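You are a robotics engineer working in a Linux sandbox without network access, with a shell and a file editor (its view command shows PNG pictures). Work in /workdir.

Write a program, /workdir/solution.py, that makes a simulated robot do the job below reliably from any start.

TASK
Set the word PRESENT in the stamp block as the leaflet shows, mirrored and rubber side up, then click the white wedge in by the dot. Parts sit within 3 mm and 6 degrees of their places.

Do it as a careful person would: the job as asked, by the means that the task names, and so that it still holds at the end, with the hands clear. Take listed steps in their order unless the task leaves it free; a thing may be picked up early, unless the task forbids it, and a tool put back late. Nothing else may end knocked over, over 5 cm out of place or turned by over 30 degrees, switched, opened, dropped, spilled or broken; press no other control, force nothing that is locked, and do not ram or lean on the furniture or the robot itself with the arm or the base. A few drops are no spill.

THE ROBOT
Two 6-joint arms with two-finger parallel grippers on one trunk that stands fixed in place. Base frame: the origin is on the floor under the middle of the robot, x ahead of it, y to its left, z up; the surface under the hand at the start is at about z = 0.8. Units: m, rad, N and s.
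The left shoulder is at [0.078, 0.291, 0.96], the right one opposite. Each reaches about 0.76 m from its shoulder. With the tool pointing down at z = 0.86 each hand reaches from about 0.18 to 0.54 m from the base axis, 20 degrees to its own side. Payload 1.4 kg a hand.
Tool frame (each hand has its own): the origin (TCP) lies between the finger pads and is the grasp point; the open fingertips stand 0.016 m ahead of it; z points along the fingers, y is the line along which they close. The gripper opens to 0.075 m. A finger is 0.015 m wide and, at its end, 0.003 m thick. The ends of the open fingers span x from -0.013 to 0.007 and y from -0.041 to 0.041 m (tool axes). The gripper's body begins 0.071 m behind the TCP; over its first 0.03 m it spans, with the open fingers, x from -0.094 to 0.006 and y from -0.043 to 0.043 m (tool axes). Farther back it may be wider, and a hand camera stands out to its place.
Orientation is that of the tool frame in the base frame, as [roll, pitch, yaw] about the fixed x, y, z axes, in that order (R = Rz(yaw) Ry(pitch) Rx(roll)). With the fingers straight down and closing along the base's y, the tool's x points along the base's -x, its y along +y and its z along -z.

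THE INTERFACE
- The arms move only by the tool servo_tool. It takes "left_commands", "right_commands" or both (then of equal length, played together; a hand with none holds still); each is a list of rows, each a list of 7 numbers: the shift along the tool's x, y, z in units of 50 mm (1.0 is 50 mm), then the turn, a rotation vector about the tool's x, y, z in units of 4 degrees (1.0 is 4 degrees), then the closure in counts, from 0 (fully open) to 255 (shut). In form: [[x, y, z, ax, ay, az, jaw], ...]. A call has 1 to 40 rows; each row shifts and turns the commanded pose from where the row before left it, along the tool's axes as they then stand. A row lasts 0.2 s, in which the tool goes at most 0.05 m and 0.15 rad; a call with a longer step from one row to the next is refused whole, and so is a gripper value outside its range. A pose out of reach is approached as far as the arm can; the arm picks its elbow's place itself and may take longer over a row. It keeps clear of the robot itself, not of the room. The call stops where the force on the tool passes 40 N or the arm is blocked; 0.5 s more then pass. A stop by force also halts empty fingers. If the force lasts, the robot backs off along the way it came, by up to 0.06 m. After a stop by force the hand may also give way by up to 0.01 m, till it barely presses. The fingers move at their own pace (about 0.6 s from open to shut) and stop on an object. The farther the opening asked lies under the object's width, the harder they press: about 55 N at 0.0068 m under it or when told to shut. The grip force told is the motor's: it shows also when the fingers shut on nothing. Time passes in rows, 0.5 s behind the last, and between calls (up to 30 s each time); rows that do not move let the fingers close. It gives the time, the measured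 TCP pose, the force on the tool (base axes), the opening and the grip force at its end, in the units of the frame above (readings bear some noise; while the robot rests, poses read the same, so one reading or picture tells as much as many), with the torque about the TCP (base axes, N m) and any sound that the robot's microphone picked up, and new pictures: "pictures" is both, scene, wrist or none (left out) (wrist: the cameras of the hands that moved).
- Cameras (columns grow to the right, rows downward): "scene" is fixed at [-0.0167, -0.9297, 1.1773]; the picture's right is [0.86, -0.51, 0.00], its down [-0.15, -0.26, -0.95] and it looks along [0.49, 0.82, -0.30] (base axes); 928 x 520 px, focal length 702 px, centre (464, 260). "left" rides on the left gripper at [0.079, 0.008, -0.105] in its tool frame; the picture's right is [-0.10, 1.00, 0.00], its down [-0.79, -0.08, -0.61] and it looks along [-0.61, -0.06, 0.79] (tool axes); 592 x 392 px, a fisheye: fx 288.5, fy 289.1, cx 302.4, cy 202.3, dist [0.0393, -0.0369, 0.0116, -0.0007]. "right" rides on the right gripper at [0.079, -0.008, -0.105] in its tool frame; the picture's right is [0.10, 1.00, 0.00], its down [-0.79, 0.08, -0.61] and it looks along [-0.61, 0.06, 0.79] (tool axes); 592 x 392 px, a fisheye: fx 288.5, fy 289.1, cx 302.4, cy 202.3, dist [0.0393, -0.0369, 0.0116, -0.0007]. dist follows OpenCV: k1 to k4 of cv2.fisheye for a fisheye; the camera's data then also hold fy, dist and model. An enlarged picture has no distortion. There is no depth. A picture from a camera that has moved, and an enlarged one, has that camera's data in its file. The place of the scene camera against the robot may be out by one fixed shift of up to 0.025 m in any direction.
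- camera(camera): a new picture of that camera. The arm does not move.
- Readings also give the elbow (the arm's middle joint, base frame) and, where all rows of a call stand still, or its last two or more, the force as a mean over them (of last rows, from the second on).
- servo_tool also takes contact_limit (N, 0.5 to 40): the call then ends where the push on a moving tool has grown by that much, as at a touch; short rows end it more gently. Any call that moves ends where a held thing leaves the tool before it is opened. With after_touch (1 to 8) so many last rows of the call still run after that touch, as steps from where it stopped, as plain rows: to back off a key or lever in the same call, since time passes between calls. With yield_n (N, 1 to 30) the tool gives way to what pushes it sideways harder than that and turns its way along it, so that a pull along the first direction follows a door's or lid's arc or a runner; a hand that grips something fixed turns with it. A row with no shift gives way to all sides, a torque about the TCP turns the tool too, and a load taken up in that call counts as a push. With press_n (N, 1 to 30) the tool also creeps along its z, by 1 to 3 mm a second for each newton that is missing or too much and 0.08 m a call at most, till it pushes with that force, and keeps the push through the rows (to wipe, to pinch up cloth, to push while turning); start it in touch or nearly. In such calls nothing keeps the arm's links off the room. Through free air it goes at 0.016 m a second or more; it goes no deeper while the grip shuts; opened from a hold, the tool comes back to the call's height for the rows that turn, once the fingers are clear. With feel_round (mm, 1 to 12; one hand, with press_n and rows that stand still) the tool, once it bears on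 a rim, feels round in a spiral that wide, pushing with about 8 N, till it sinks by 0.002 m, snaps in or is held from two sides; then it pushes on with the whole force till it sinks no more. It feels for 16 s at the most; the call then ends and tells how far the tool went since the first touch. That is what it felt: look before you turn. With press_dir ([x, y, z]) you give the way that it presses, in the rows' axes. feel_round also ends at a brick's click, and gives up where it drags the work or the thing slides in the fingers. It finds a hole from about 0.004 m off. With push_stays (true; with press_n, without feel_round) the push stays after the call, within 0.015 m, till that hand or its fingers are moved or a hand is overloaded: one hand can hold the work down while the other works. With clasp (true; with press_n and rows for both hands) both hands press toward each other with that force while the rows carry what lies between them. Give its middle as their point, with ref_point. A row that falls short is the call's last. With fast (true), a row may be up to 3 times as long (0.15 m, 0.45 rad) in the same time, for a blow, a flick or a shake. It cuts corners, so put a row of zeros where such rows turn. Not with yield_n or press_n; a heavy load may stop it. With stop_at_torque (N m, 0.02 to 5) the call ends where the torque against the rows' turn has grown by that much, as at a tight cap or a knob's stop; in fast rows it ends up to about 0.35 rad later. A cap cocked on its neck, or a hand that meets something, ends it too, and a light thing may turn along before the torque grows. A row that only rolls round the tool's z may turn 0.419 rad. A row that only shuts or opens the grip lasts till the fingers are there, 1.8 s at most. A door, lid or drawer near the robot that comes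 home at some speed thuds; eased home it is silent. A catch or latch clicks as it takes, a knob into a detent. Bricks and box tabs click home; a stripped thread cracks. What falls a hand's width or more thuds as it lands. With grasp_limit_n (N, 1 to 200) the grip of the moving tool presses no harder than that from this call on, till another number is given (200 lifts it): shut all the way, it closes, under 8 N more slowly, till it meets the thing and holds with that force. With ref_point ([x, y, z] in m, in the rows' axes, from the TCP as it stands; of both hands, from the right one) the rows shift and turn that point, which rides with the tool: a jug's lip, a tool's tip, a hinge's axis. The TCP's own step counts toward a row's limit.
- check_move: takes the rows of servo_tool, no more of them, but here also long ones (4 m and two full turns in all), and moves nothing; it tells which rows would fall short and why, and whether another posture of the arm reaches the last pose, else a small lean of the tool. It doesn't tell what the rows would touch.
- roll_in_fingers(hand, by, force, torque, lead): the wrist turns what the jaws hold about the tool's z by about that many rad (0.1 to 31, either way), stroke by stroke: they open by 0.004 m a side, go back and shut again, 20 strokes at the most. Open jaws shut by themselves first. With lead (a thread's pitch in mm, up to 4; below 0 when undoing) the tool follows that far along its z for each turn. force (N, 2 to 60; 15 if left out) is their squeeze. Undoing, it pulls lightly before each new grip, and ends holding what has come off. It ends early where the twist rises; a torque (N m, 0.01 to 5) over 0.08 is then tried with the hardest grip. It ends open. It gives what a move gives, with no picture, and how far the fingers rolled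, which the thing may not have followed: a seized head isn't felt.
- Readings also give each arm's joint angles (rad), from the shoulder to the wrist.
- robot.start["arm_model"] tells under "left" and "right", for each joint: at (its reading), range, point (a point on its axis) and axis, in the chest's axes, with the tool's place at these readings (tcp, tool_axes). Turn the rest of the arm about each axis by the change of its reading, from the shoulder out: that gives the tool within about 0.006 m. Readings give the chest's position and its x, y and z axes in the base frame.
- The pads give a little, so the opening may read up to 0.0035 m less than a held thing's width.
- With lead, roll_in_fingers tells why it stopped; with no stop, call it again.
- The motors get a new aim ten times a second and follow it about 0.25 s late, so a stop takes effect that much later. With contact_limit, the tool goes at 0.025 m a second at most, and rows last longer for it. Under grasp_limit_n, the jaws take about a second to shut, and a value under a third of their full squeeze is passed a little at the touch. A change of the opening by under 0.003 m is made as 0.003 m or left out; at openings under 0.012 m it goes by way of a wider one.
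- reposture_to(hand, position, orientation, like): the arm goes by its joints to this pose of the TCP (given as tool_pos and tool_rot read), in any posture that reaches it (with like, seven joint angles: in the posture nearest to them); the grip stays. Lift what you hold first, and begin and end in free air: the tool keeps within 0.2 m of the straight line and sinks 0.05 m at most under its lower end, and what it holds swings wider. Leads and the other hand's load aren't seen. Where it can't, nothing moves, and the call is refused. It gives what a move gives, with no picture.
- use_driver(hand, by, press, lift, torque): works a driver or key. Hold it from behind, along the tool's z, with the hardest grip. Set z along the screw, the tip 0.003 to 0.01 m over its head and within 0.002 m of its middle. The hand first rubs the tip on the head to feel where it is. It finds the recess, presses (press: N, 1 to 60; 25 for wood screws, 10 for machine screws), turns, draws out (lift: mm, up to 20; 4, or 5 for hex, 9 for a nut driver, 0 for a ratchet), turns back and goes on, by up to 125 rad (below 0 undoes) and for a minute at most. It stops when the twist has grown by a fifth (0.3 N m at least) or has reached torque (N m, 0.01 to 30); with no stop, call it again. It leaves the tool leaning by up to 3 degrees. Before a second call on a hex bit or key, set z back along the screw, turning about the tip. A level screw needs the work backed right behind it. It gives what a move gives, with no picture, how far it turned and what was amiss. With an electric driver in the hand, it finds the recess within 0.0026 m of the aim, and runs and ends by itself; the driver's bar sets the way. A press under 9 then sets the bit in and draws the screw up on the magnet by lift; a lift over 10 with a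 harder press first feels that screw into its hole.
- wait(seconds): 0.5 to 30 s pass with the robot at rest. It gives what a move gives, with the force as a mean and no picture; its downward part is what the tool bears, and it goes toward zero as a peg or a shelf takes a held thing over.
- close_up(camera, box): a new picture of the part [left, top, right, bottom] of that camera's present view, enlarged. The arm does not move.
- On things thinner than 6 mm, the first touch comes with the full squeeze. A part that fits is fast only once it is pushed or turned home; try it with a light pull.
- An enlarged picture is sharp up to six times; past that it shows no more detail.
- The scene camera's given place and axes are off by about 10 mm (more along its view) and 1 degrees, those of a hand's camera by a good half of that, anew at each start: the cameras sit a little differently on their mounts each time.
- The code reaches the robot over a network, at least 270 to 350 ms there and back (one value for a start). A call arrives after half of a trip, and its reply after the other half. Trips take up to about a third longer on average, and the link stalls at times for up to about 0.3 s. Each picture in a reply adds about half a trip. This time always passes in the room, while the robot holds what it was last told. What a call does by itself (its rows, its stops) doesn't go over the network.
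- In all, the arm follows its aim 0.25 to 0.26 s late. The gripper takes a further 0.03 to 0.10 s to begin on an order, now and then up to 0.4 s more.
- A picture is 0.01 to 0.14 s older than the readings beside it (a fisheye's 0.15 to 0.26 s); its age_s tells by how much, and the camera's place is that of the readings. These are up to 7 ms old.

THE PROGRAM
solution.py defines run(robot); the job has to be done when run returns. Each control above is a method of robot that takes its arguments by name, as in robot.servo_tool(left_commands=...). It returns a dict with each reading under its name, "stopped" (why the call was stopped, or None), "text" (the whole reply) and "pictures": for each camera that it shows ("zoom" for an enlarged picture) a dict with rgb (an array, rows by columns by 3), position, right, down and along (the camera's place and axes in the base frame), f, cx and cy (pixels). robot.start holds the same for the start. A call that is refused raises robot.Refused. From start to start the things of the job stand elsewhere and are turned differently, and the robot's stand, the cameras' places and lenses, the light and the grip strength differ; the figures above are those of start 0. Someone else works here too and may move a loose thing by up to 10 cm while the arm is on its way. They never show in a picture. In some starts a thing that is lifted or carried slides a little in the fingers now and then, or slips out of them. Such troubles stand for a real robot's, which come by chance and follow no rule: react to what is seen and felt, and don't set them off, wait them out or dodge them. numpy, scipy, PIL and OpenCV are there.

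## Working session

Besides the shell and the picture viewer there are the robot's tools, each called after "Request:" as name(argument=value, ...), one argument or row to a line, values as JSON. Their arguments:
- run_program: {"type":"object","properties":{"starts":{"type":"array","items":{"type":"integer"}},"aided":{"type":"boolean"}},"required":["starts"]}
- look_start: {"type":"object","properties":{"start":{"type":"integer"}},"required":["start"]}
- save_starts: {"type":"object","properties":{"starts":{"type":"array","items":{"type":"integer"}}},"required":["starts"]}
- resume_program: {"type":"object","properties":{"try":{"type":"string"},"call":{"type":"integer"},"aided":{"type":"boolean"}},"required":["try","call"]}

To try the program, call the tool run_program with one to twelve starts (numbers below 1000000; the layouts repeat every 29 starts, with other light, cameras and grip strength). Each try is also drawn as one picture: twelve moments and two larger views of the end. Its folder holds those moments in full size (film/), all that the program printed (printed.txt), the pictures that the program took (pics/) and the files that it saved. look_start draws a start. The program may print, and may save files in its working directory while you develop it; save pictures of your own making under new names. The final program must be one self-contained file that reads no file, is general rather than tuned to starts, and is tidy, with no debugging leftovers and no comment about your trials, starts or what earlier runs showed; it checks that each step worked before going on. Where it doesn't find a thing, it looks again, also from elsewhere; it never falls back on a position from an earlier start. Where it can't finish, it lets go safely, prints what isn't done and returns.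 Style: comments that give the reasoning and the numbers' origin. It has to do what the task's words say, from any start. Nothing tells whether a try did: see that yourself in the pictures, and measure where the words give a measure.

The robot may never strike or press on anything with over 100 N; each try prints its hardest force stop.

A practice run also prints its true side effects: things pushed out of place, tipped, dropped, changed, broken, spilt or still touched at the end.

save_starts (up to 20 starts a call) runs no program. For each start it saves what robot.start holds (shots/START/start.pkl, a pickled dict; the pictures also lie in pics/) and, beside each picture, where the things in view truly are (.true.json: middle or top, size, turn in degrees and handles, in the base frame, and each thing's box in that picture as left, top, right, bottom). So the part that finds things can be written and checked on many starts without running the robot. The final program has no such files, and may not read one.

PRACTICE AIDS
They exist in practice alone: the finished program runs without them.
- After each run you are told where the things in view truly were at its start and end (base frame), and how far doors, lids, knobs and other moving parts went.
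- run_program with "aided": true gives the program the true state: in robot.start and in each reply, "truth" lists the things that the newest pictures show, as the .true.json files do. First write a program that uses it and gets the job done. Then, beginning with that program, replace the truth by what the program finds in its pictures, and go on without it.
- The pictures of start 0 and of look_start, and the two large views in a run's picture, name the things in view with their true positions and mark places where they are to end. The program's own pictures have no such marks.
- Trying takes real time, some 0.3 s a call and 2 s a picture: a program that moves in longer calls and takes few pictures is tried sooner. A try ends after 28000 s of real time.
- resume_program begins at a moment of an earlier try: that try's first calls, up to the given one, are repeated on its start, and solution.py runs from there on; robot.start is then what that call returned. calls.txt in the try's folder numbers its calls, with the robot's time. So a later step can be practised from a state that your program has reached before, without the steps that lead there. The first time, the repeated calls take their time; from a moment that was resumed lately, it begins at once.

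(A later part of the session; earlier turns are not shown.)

View /workdir/m2.png

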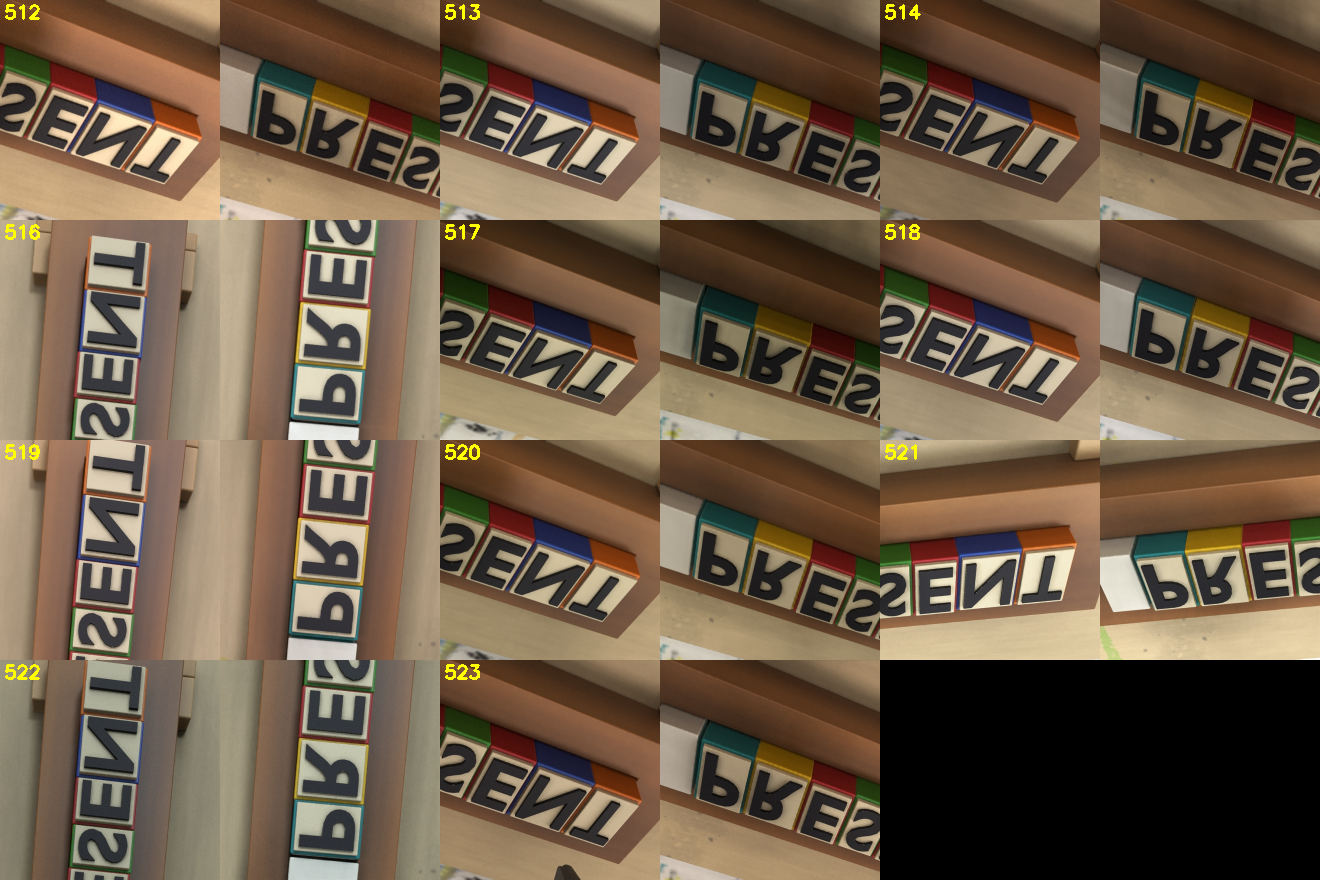

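```bash
cd /workdir && cat build.py && diff <(cat sol_030.py) solution.py; grep -n "rec\.\|import rec" solution.py | head -20; cat rec.py | head -80
```

```text
import glob,sys,re
s='\n\n'.join(open(f).read().rstrip('\n')+'\n' for f in sorted(glob.glob('/workdir/src/*.py')))
open('/workdir/sol.py','w').write(s+'\nfrom devlog import log,describe,show\n')
def strip(s):
    out=[];depth=0
    for l in s.split('\n'):
        if depth or l.lstrip().startswith('log('):
            depth+=l.count('(')-l.count(')'); continue
        out.append(l)
    return '\n'.join(out)
if 'final' in sys.argv: open('/workdir/solution.py','w').write(strip(s))
if 'dev' in sys.argv:
    open('/workdir/solution.py','w').write(s+"\nimport sys\nsys.path.insert(0,'/workdir')\nfrom devlog import log,describe,show\nimport rec,devlog\ndevlog.S=globals()\nrun=rec.wrap(run)\n")
2339a2340,2341
> import sys
> sys.path.insert(0,'/workdir')
2340a2343,2345
> import rec,devlog
> devlog.S=globals()
> run=rec.wrap(run)
2343:import rec,devlog
2345:run=rec.wrap(run)
"""dev wrapper: logs every call+reply (pictures by file reference) and redirects prints to log.txt"""
import pickle,sys,os,glob,time,numpy as np,cv2,traceback
NOW=[0,0.]; TRUE={}; LIMIT=[88]
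STD=('stopped','text','t','truth','pictures','taken')
def note(r):
    if 'truth' in r and r.get('pictures'):
        TRUE['all']=r['truth']
        for t in r['truth']:
            if t['name']=='stamp block': TRUE['B']=(np.array(t['centre'])+[0,0,.012],t['yaw'])
    odd={k:v for k,v in r.items() if k not in STD and not k.startswith(('left_','right_','chest','head pan','stops so')) and 'times; it' not in k and 'joints allow' not in k}
    if odd or r.get('stopped'): print('[%d] ODD'%NOW[0],r.get('stopped'),odd)
GLARE={}
exec(open('/workdir/glare.txt').read())
def glare(r,cam=None):
    side,g=GLARE.get(int(os.getcwd().split('start')[-1]),(None,1))
    for k,p in r.get('pictures',{}).items():
        if side and side in (k,cam): p['rgb']=(p['rgb']*float(g)).clip(0,254).astype(np.uint8)
class Rec:
    def __init__(s,robot):
        s._r=robot; s.start=robot.start; s.Refused=robot.Refused; s._f=open('rec.pkl','wb'); s._n=0; s.n=0
        glare(s.start); s._dump('start',{},s.start)
    def _dump(s,name,kw,r):
        r=dict(r); pics={}
        for k,p in r.get('pictures',{}).items():
            p=dict(p); p['rgb']=cv2.imencode('.png',p['rgb'],[cv2.IMWRITE_PNG_COMPRESSION,1])[1]; pics[k]=p
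        r['pictures']=pics
        pickle.dump((name,kw,r),s._f); s._f.flush()
    def note(s,**kw): pickle.dump(('note',kw,{'pictures':{}}),s._f)
    def __getattr__(s,name):
        f=getattr(s._r,name)
        def g(**kw):
            s.n+=1
            try: r=f(**kw)
            except s.Refused as e:
                s._dump(name,kw,{'refused':str(e)}); print('REFUSED',name,e); raise
            glare(r,kw.get('camera')); NOW[0]=s.n; NOW[1]=r.get('t',NOW[1]); s._dump(name,kw,r); note(r)
            if NOW[1]>LIMIT[0]: raise RuntimeError('dev time limit')
            return r
        return g
def load(d):
    out=[]
    with open(d+'/rec.pkl','rb') as f:
        while True:
            try: out.append(pickle.load(f))
            except Exception: break
    return out
def decode(r):
    r=dict(r); r['pictures']={k:dict(p,rgb=cv2.imdecode(p['rgb'],1)) for k,p in r['pictures'].items()}; return r
def wrap(fn):
    def run(robot):
        out=sys.stdout; sys.stdout=open('log.txt','w',buffering=1); t=time.time(); c=time.process_time()
        try: fn(Rec(robot))
        except Exception: traceback.print_exc(file=sys.stdout); print(traceback.format_exc()[-600:],file=out)
        finally:
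            print('real %.0f s, cpu %.0f s, %d MB'%(time.time()-t,time.process_time()-c,__import__('resource').getrusage(0).ru_maxrss/1e3)); sys.stdout.close(); sys.stdout=out
            print(''.join(open('log.txt').readlines()[-2:])[-300:])
    return run

class Replay:
    """plays a recorded try back to the program"""
    class Refused(Exception): pass
    class End(BaseException): pass
    def __init__(s,d,stop=10**9):
        s.L=[x for x in load(d) if x[0]!='note']; s.start=decode(s.L[0][2]); s.n=0; s.stop=stop
    def __getattr__(s,name):
        def g(**kw):
            s.n+=1
            if s.n>=len(s.L) or s.n>s.stop: raise s.End('end')
            n,k,r=s.L[s.n]
            if n!=name: raise s.End('diverged at %d: %s for %s'%(s.n,name,n))
            if 'refused' in r: raise s.Refused(r['refused'])
            NOW[0]=s.n; NOW[1]=r.get('t',NOW[1]); note(r); return decode(r)
        return g
```

```bash
cd /workdir && cat src/7_hand.py
```

```text
# ---------------------------------------------------------------------------------------------
# One arm with its gripper and camera
# ---------------------------------------------------------------------------------------------

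class Setback(Exception):
    """A step did not work out; the job looks again and goes on from what it finds."""


FULL_OPENING = 0.075
# A moving joint trails its command by its friction: this far (rad), as measured in slow steps.
LAG = np.array([0.0045, 0.016, 0.009, 0.0095, 0.01, 0.0068])
STIFFNESS = np.array([80, 80, 80, 15, 10, 10])     # N m to the rad, as measured by pressing on the block
# How far the readings may be out before any picture: each joint's zero, the arm's base against
# the block, and a rest at the tool that changes with the posture.
ERROR_SPREAD = np.r_[[0.035] * 6, 0.025, 0.025, 0.012, 0.01, 0.01, 0.1, [0.0015] * 3, [0.007] * 3]
# The board lies loose. Its sliding adds to those errors: a shift, and a turn about a point 0.3 m off.
SLIDE = np.diag(np.r_[[0] * 6, 1, 1, 0, 0, 0, 1 / 0.3, [0] * 6] ** 2)


class Hand:
    """Moves one arm, and learns from its pictures where that arm truly is."""

    def __init__(self, robot, side):
        self.robot, self.side = robot, side
        self.mount = nominal_mount(side)
        self.base = np.eye(4)                      # the base frame in the block's, once that is found
        self.errors, self.covariance = np.zeros(18), np.diag(ERROR_SPREAD ** 2)
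        self.dazzled = False                       # whether its camera has overexposed the board
        self.clicked = False
        self.read(robot.start)
        self.command = self.pictured = self.joints
        self.sag = np.zeros(6)                     # the middle of each joint's friction band
        self.heading = np.zeros(6)                 # to which side of that band each joint leans
        self.in_step = False                       # whether command is what the robot aims at
        self.trail = []                            # the last way that it travelled, backwards
        self.jaw = FULL_OPENING
        self.load = None                           # the held part, and its pose in the tool frame
        self.home = ik(side, pose(attitude(0, 8), (0.24, 0.33 * SIDES[side], 1.03)))

    # ----- Where the arm is

    def read(self, reply):
        self.reply = reply
        turn = Rotation.from_euler("xyz", reply[f"{self.side}_tool_rot"]).as_matrix()
        self.reading = pose(turn, reply[f"{self.side}_tool_pos"])
        self.joints = ik(self.side, self.reading)
        self.opening = reply[f"{self.side}_opening"]
        self.clicked |= any(sound in str(reply.get("heard")) for sound in ("snap", "click"))

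    def start_from(self, other):
        """Forgets what it knew of its errors, and takes the block's place from the other hand."""
        self.base = twist(other.errors[6:12]) @ other.base
        self.errors, self.covariance = np.zeros(18), np.diag(ERROR_SPREAD ** 2)

    def tool_at(self, q, errors=None):
        errors = self.errors if errors is None else errors
        return twist(errors[..., 6:12]) @ self.base @ fk(self.side, q + errors[..., :6]) @ twist(errors[..., 12:])

    @property
    def tool(self):
        return self.tool_at(self.joints)

    def solve(self, T):
        """The joint readings at which the tool truly stands at T."""
        base = twist(self.errors[6:12]) @ self.base
        return ik(self.side, inv(base) @ T @ inv(twist(self.errors[12:]))) - self.errors[:6]

    def clearances(self, q, room, opening, load=None):
        """The gap between the room and each ball of the arm, the hand and its load."""
        chain = links(self.side, q + self.errors[:6])
        base = twist(self.errors[6:12]) @ self.base
        balls = hand_balls(opening)
        if load:
            corners = grid((-1, 0, 1), (-1, 0, 1), (-1, 1)) * load[0].half
            balls = np.vstack([balls, np.c_[apply(load[1], corners), np.zeros(len(corners))]])
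        groups = [(self.tool_at(q), balls)] + [(base @ chain[k], group) for k, group in ARM_BALLS.items()]
        points = np.concatenate([apply(T, group[:, :3]) for T, group in groups], -2)
        return room.gaps(points) - np.concatenate([group[:, 3] for _, group in groups])

    def strain(self, T, room, opening, lift=0.03):
        """A cost of tool poses: nil with room all round, infinite where the arm cannot stand or
        cannot rise straight up by lift."""
        q, risen = self.solve(T), self.solve(pose(p=lift * UP) @ T)
        slack = np.minimum(joint_room(q), joint_room(risen))
        cost = np.full(len(T), np.inf)
        # 0.05 rad leave room for the friction band and for small corrections.
        ok = np.flatnonzero(slack > 0.05)
        for chunk in np.array_split(ok, len(ok) // 1500 + 1) if len(ok) else []:
            gaps = self.clearances(q[chunk], room, opening)
            cost[chunk] = np.where(gaps.min(1) > 0.001, 0.25 * (ramp(gaps, 0.008, 0) ** 2).sum(1), np.inf)
        return cost + ramp(slack, 0.2, 0.05) ** 2 + 12 * (overbent(q) + overbent(risen))

    # ----- Seeing

    def view_of(self, picture):
        fingers = carried(inv(self.mount), finger_solids(self.opening))
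        return View(picture, self.tool @ self.mount, fingers)

    def picture(self):
        return self.robot.camera(camera=self.side)["pictures"][self.side]

    def look(self, solids):
        """A new picture, placed by the block and board in it."""
        view = self.view_of(self.picture())
        self.place(view, solids)
        return view

    def place(self, view, solids):
        """Fits a view to the block and lets a Kalman filter put the misfit down to the arm's errors."""
        kept = np.r_[np.ones(12), [np.exp(-norm(self.joints - self.pictured) / 0.5) * 0.9] * 6]
        self.errors = self.errors * kept
        self.covariance = self.covariance * np.outer(kept, kept) + np.diag((1 - kept ** 2) * ERROR_SPREAD ** 2)
        self.pictured = self.joints
        view.pose = self.tool @ self.mount
        view.balance()
        slopes = untwist(self.tool_at(self.joints, self.errors + 1e-5 * np.eye(18)) @ inv(self.tool)).T * 1e5
        unsure = np.trace((slopes @ self.covariance @ slopes.T)[:3, :3]) > 0.008 ** 2
        # If no fit holds close by, the board may have been knocked aside; that takes better proof.
        fits = [(False, True, 0), (True, True, 0), (True, True, 0.015), (False, False, 0)]
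        if unsure:     # a dazzled view shows little but the block, so to start from, it needs most of that
            rim = FIXTURE.edges[FIXTURE.names == "rim", :3]
            fits = [] if view.dazzled and view.sees(rim).mean() < 0.8 else fits[1:2]
        for rough, ends, slid in fits:
            covariance = self.covariance + slid ** 2 * SLIDE
            before = slopes @ covariance @ slopes.T
            shift, after, share = fit_fixture(view, before, solids, rough, ends)
            if share > (0.85 if slid else 0.68):
                gain = covariance @ slopes.T @ np.linalg.inv(before)
                self.errors = self.errors + gain @ untwist(inv(shift))
                self.covariance = covariance - gain @ (before - after) @ gain.T
                view.pose, view.placed = inv(shift) @ view.pose, True
                self.dazzled |= view.dazzled
                break
        log("  place", self.side, "dazzled" * int(view.dazzled), *(["share %.2f" % share, "rough" * rough + "long" * (not ends) + "SLID" * bool(slid), (untwist(inv(self.tool) @ shift @ self.tool) * 1e3).round(1)] if fits else ["no fit"]))
        return view.placed

    def enlarge(self, view, point, size):
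        """A close-up of size (m) across round a point of the view just taken."""
        half = int(np.clip(view.scale(point) * size * 500, 48, 190))
        limit = np.array(view.rgb.shape[1::-1]) - half
        x, y = np.clip(view.pixels(point), half, limit).astype(int).tolist()
        reply = self.robot.close_up(camera=self.side, box=[x - half, y - half, x + half, y + half])
        zoom = View(reply["pictures"]["zoom"], view.pose, view.fingers)
        zoom.board_colour = view.board_colour
        return zoom

    # ----- Moving

    def rows(self, commands):
        T = fk(self.side, np.vstack([self.command, commands]))
        steps = untwist(inv(T[:-1]) @ T[1:])
        jaw = round(255 * (1 - self.jaw / FULL_OPENING))
        return np.c_[steps[:, :3] / 0.05, np.degrees(steps[:, 3:]) / 4, np.full(len(steps), jaw)].tolist()

    def send(self, commands, **options):
        """Plays joint commands, a row each. A stop ends it with a Setback."""
        for first in range(0, len(commands), 40):
            batch = commands[first:first + 40]
            try:
                self.read(self.robot.servo_tool(**{f"{self.side}_commands": self.rows(batch)}, **options))
            except self.robot.Refused as refusal:
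                raise Setback(f"a move was refused: {refusal}") from None
            self.command = batch[-1]
            if "out of reach" in self.reply["text"]:
                self.in_step = False
            if self.reply["stopped"]:
                self.rest()
                raise Setback(f"the {self.side} arm stopped: {self.reply['stopped']}")

    def rest(self):
        """After the robot has moved by its own rules, its aim is only known to be near the reading."""
        self.command, self.heading, self.in_step = self.joints, np.zeros(6), False

    def get_in_step(self):
        """Rows are relative, so in free air the aim is set anew by an absolute move on the spot."""
        q = np.clip(self.command, JOINT_LOW + 0.02, JOINT_HIGH - 0.02)
        T = fk(self.side, q)
        try:
            self.read(self.robot.reposture_to(
                hand=self.side, position=T[:3, 3].tolist(), like=self.reply[f"{self.side}_joint angles"],
                orientation=Rotation.from_matrix(T[:3, :3]).as_euler("xyz").tolist()))
            self.command, self.in_step = q, True
        except self.robot.Refused:
            pass

    def between(self, a, b, step):
        """Joint angles from a (left out) to b, at most step apart at the tool. The tool turns
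        accordingly slowly, and never by the 0.15 rad that a row is allowed."""
        T = fk(self.side, np.linspace(a, b, 9))
        moves = untwist(inv(T[:-1]) @ T[1:])
        count = 8 * max(norm(moves[:, :3], axis=1).max() / step, norm(moves[:, 3:], axis=1).max() / min(0.13, 6 * step))
        return np.linspace(a, b, int(count) + 2)[1:]

    def follow(self, path, step=0.04, free=True):
        """Goes through joint readings, each command leading its joint by the friction band. A move
        in free air also shows where the middle of that band lies."""
        commands, start, expected = [self.command], self.joints, self.joints
        for q in path:
            self.heading = np.clip(self.heading + (q - start) / 0.0015, -1, 1)
            command = np.clip(q + self.sag + LAG * self.heading, JOINT_LOW + 0.015, JOINT_HIGH - 0.015)
            if len(commands) > 1 and step > 0.02:  # the arm trails by a row, and would cut the corner
                commands.append(commands[-1])
            commands.extend(self.between(commands[-1], command, step))
            start, expected = q, np.clip(expected, command - self.sag - LAG, command - self.sag + LAG)
        # A gentle end and a row at rest, or the soft arm would still swing in the next picture.
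        self.send([*commands[1:-1], *self.between(*commands[-2:], 0.008), commands[-1]])
        log("  follow", ((self.joints - expected) * 1e3).round(), (self.sag * 1e3).round(), free, self.in_step)
        # Friction leaves the tool up to 0.03 rad off. With more, the robot has cut the move short.
        if free and norm(untwist(inv(fk(self.side, expected)) @ self.reading)[3:]) > 0.03:
            self.in_step = False
        if free and self.in_step:                  # each landing scatters, so it is believed only a little
            self.sag += 0.15 * (expected - self.joints).clip(-0.015, 0.015)

    def straight(self, T, step=0.012, free=True):
        """Moves the tool along a line to T, which has to lie close by."""
        start = self.tool
        move = untwist(inv(start) @ T)
        shares = np.linspace(0, 1, int(norm(move[:3]) / 0.012) + 2)[1:]
        path = self.solve(start @ twist(shares[:, None] * move))
        if joint_room(path).min() < -0.1 or norm(move[3:]) > rad(35):
            raise Setback("a pose is out of reach")
        self.follow(path, step, free)

    def settle(self, T, tolerance, free=True):
        """Corrects until the fingertips are within tolerance (x, y, z) of their place at T.
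        Each move lands up to 2 mm off by chance, so a third correction would be no better."""
        for _ in range(2):
            miss = (self.tool - T)[:3] @ [0, 0, 0.012, 1]
            log("  settle", (miss * 1e3).round(1))
            if (np.abs(miss) > tolerance).any():
                self.straight(T, free=free)

    def push(self, tip, forces):
        """With a point of the tool that already touches, pushes with one force after the other
        and eases off again. Each joint is aimed just as far ahead as its spring needs for that
        force: an aim straight below the tool would also push sideways, by up to a third."""
        slopes = (apply(self.tool_at(self.joints + 1e-5 * np.eye(6)), [tip])[:, 0] - apply(self.tool, [tip])) * 1e5
        commands = [self.command]
        for aim in [*(self.command + forces @ slopes.T / STIFFNESS), self.command]:
            commands += [*self.between(commands[-1], aim, 0.012), aim]
        self.send(commands[1:])

    def way_out(self, T, height, room, opening):
        """The shift that lifts the tool from T by height, within the plane between the fingers:
        upright if there is room, else aslant, as under the leaning leaflet."""
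        upward = UP - T[:3, 1] * T[2, 1]
        upward = upward / upward[2] if upward[2] > 0.5 else UP
        shifts = height * (upward + np.outer((0, 0.35, -0.35, 0.7, -0.7), unit(np.cross(T[:3, 1], UP))))
        q = self.solve(pose(p=shifts[:, None] * np.linspace(0, 1, 5)[:, None]) @ T)
        gaps = self.clearances(q.reshape(-1, 6), room, opening, self.load).reshape(len(shifts), 5, -1)
        lack = (np.minimum(gaps[:, :1], 0.01) - gaps).max((1, 2))      # of 1 cm, or of what there is at T
        return shifts[(lack + 0.001 * np.array([0, 1, 1, 2, 2]) + 0.1 * (-joint_room(q).min(1)).clip(0)).argmin()]

    def rise(self, height, room):
        """Lifts the hand, as far as the joints allow. On a nearly stretched arm the fingers swing
        outward by up to 3 degrees meanwhile, which brings the wrist nearer and unbends it."""
        shift = self.way_out(self.tool, height, room, self.opening)
        places = self.tool[:3, 3] + np.linspace(0, 1, 5)[1:, None] * shift
        swings, axis = rad(np.linspace(0, 3, 13))[:, None], (self.base @ links(self.side, self.joints)[1])[:3, 1]
        turns = Rotation.from_rotvec(-swings * axis).as_matrix() @ self.tool[:3, :3]
        paths = self.solve(pose(turns[:, None], places))
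        best = (overbent(paths) + (0.5 - paths[..., 2]).clip(0) + 0.01 * swings).argmin(0)
        path = paths[best, np.arange(len(places))]
        path = path[path[:, 2] > 0.3]
        if len(path):
            self.follow(np.clip(path, JOINT_LOW + 0.02, JOINT_HIGH - 0.02), 0.015)

    def set_jaw(self, opening):
        self.jaw = min(opening, FULL_OPENING)
        self.send([self.command] * 2)

    def is_empty(self):
        """Whether the fingers have shut on nothing: no part is thinner than 14 mm."""
        return self.opening < 0.008

    def route(self, goal, room, opening, margin):
        """The shortest of some simple joint paths to the goal that keeps this far from the room, if any."""
        start, s = self.joints, SIDES[self.side]

        def shifted(q, shift):
            moved = self.solve(pose(p=shift) @ self.tool_at(q))
            moved = np.clip(moved if moved[2] > 0.3 else q, JOINT_LOW + 0.03, JOINT_HIGH - 0.03)
            moved[3] -= overbent(moved)
            return moved

        def keeps_clear(a, b):
            key = a.tobytes() + b.tobytes()
            if key not in known:
                qs = np.vstack([a, self.between(a, b, 0.012)])
                tools, needed = self.tool_at(qs)[:, :3, 3], margin
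                for place, there in ends:          # near the ends, no more room is asked than there is
                    needed = np.minimum(needed, there - 0.003 + margin * norm(tools - place, axis=1)[:, None] / 0.075)
                known[key] = (self.clearances(qs, room, opening, self.load) > needed).all()
            return known[key]

        known = {}
        ends = [(self.tool_at(q)[:3, 3], self.clearances(q, room, opening, self.load)) for q in (start, goal)]
        # An end is left or reached from above, along the leaflet's slope, or from beside the leaflet.
        shifts = [0.03 * UP, 0.07 * UP, 0.12 * UP, (0.025, 0, 0.04),
                  (0, 0.04, 0.005), (0.01, 0.08, 0.03), (-0.05, 0.02, 0.02)]
        exits, entries = ([[]] + [[q] for q in (shifted(end, shift) for shift in shifts) if keeps_clear(end, q)]
                          for end in (start, goal))
        exits += [self.trail[:k + 1] for k in range(1, len(self.trail))]          # or the way it came
        # Between the ends it goes directly, by a place high over the board, by an arc or by its home.
        places = [(-0.1, 0.06 * s, 0.12), (-0.08, 0, 0.16), (-0.15, 0.02 * s, 0.2), (-0.04, -0.05 * s, 0.12)]
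        high = self.solve(pose(attitude(-25 * s, np.array([15, 25, 25, 25])), places))
        middles = [[], *([q] for q in high if joint_room(q) > 0.03)]
        middles += [[shifted((start + goal) / 2, 0.06 * UP)], [self.home]]
        paths = [[start] + out + middle + into + [goal] for out, middle, into in product(exits, middles, entries)]
        for path in sorted(paths, key=lambda path: norm(np.diff(path, axis=0), axis=1).sum()):
            if all(map(keeps_clear, path, path[1:])):
                return path[1:]
        return None

    def travel(self, goal, room):
        """Goes to the goal with 15 mm to spare all round or, failing that, slowly with 6."""
        if joint_room(goal) < -0.05:
            raise Setback("a pose is out of reach")
        if not self.in_step:
            self.get_in_step()
        for margin, step in ((0.015, 0.04), (0.006, 0.021)):
            path = self.route(goal, room, self.opening if self.load else self.jaw, margin)
            if path:
                self.trail = [self.joints, *path][::-1]
                return self.follow(path, step)
        raise Setback(f"the {self.side} arm has no free way")
```

Request:
run_program(
  starts=[515],
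  aided=true,
)

```text
start 515: the program ran to its end; ended at 89 s after 47 calls; force stops 0; side effects: none; picture: runs/032_start515/film.png
truly, at the start (base frame, m): orange letter stamp middle [0.478, -0.057, 0.821], turned -46.0 degrees; blue letter stamp middle [0.579, -0.154, 0.812], turned -83.0 degrees; red letter stamp middle [0.4, 0.043, 0.821], turned -130.0 degrees; green letter stamp middle [0.438, -0.104, 0.821], turned 102.0 degrees; red letter stamp middle [0.557, 0.35, 0.811], turned -173.0 degrees; yellow letter stamp middle [0.391, 0.125, 0.821], turned -180.0 degrees; teal letter stamp middle [0.47, 0.225, 0.821], turned -97.0 degrees; locking wedge middle [0.544, -0.066, 0.816], turned 50.0 degrees; stamp leaflet middle [0.497, -0.4, 0.933], turned -86.0 degrees; purple letter stamp middle [0.415, 0.28, 0.821], turned -78.0 degrees; pink letter stamp middle [0.413, 0.09, 0.821], turned -95.0 degrees; type board middle [0.475, 0.09, 0.808], turned -90.0 degrees; stamp block middle [0.505, 0.09, 0.821], turned -90.0 degrees; felt pen middle [0.659, -0.173, 0.806], turned -6.0 degrees; gesso jar lid middle [0.638, 0.302, 0.807], turned -90.0 degrees; crumpled paper towel middle [0.683, -0.409, 0.818], its own corners [[0.664, -0.377, 0.804], [0.655, -0.425, 0.809], [0.72, -0.419, 0.804], [0.723, -0.389, 0.824]], 41% lying open
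truly, at the end (base frame, m): orange letter stamp middle [0.504, 0.15, 0.835], turned -90.0 degrees; blue letter stamp middle [0.579, -0.154, 0.812], turned -83.0 degrees; red letter stamp middle [0.4, 0.043, 0.821], turned -130.0 degrees; green letter stamp middle [0.438, -0.104, 0.821], turned 102.0 degrees; red letter stamp middle [0.557, 0.35, 0.811], turned -173.0 degrees; yellow letter stamp middle [0.391, 0.125, 0.821], turned -180.0 degrees; teal letter stamp middle [0.47, 0.225, 0.821], turned -97.0 degrees; locking wedge middle [0.544, -0.066, 0.816], turned 50.0 degrees; stamp block middle [0.505, 0.091, 0.821], turned -90.0 degrees; type board middle [0.475, 0.09, 0.808], turned -90.0 degrees; pink letter stamp middle [0.413, 0.09, 0.821], turned -95.0 degrees; purple letter stamp middle [0.415, 0.28, 0.821], turned -78.0 degrees; gesso jar middle [0.688, 0.222, 0.843], turned -90.0 degrees; gesso jar lid middle [0.638, 0.302, 0.807], turned -90.0 degrees; pen cap middle [0.727, 0.289, 0.807], turned 92.0 degrees; spare spray head middle [0.715, 0.32, 0.808], turned -94.0 degrees
t_jaw(hand.opening + 0.012)
    ~~~~~~~~~~~~^^^^^^^^^^^^^^^^^^^^^^
  File "solution.py", line 1350, in set_jaw
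    self.send([self.command] * 2)
    ~~~~~~~~~^^^^^^^^^^^^^^^^^^^^
  File "solution.py", line 1240, in send
    self.read(self.robot.servo_tool(**{f"{self.side}_commands": self.rows(batch)}, **options))
              ~~~~~~~~~~~~~~~~~~~~~^^^^^^^^^^^^^^^^^^^^^^^^^^^^^^^^^^^^^^^^^^^^^^^^^^^^^^^^^^
  File "/workdir/rec.py", line 37, in g
    if NOW[1]>LIMIT[0]: raise RuntimeError('dev time limit')
                        ^^^^^^^^^^^^^^^^^^^^^^^^^^^^^^^^^^^^
RuntimeError: dev time limit

RuntimeError: dev time limit
real 166 s, cpu 20 s, 365 MB
```

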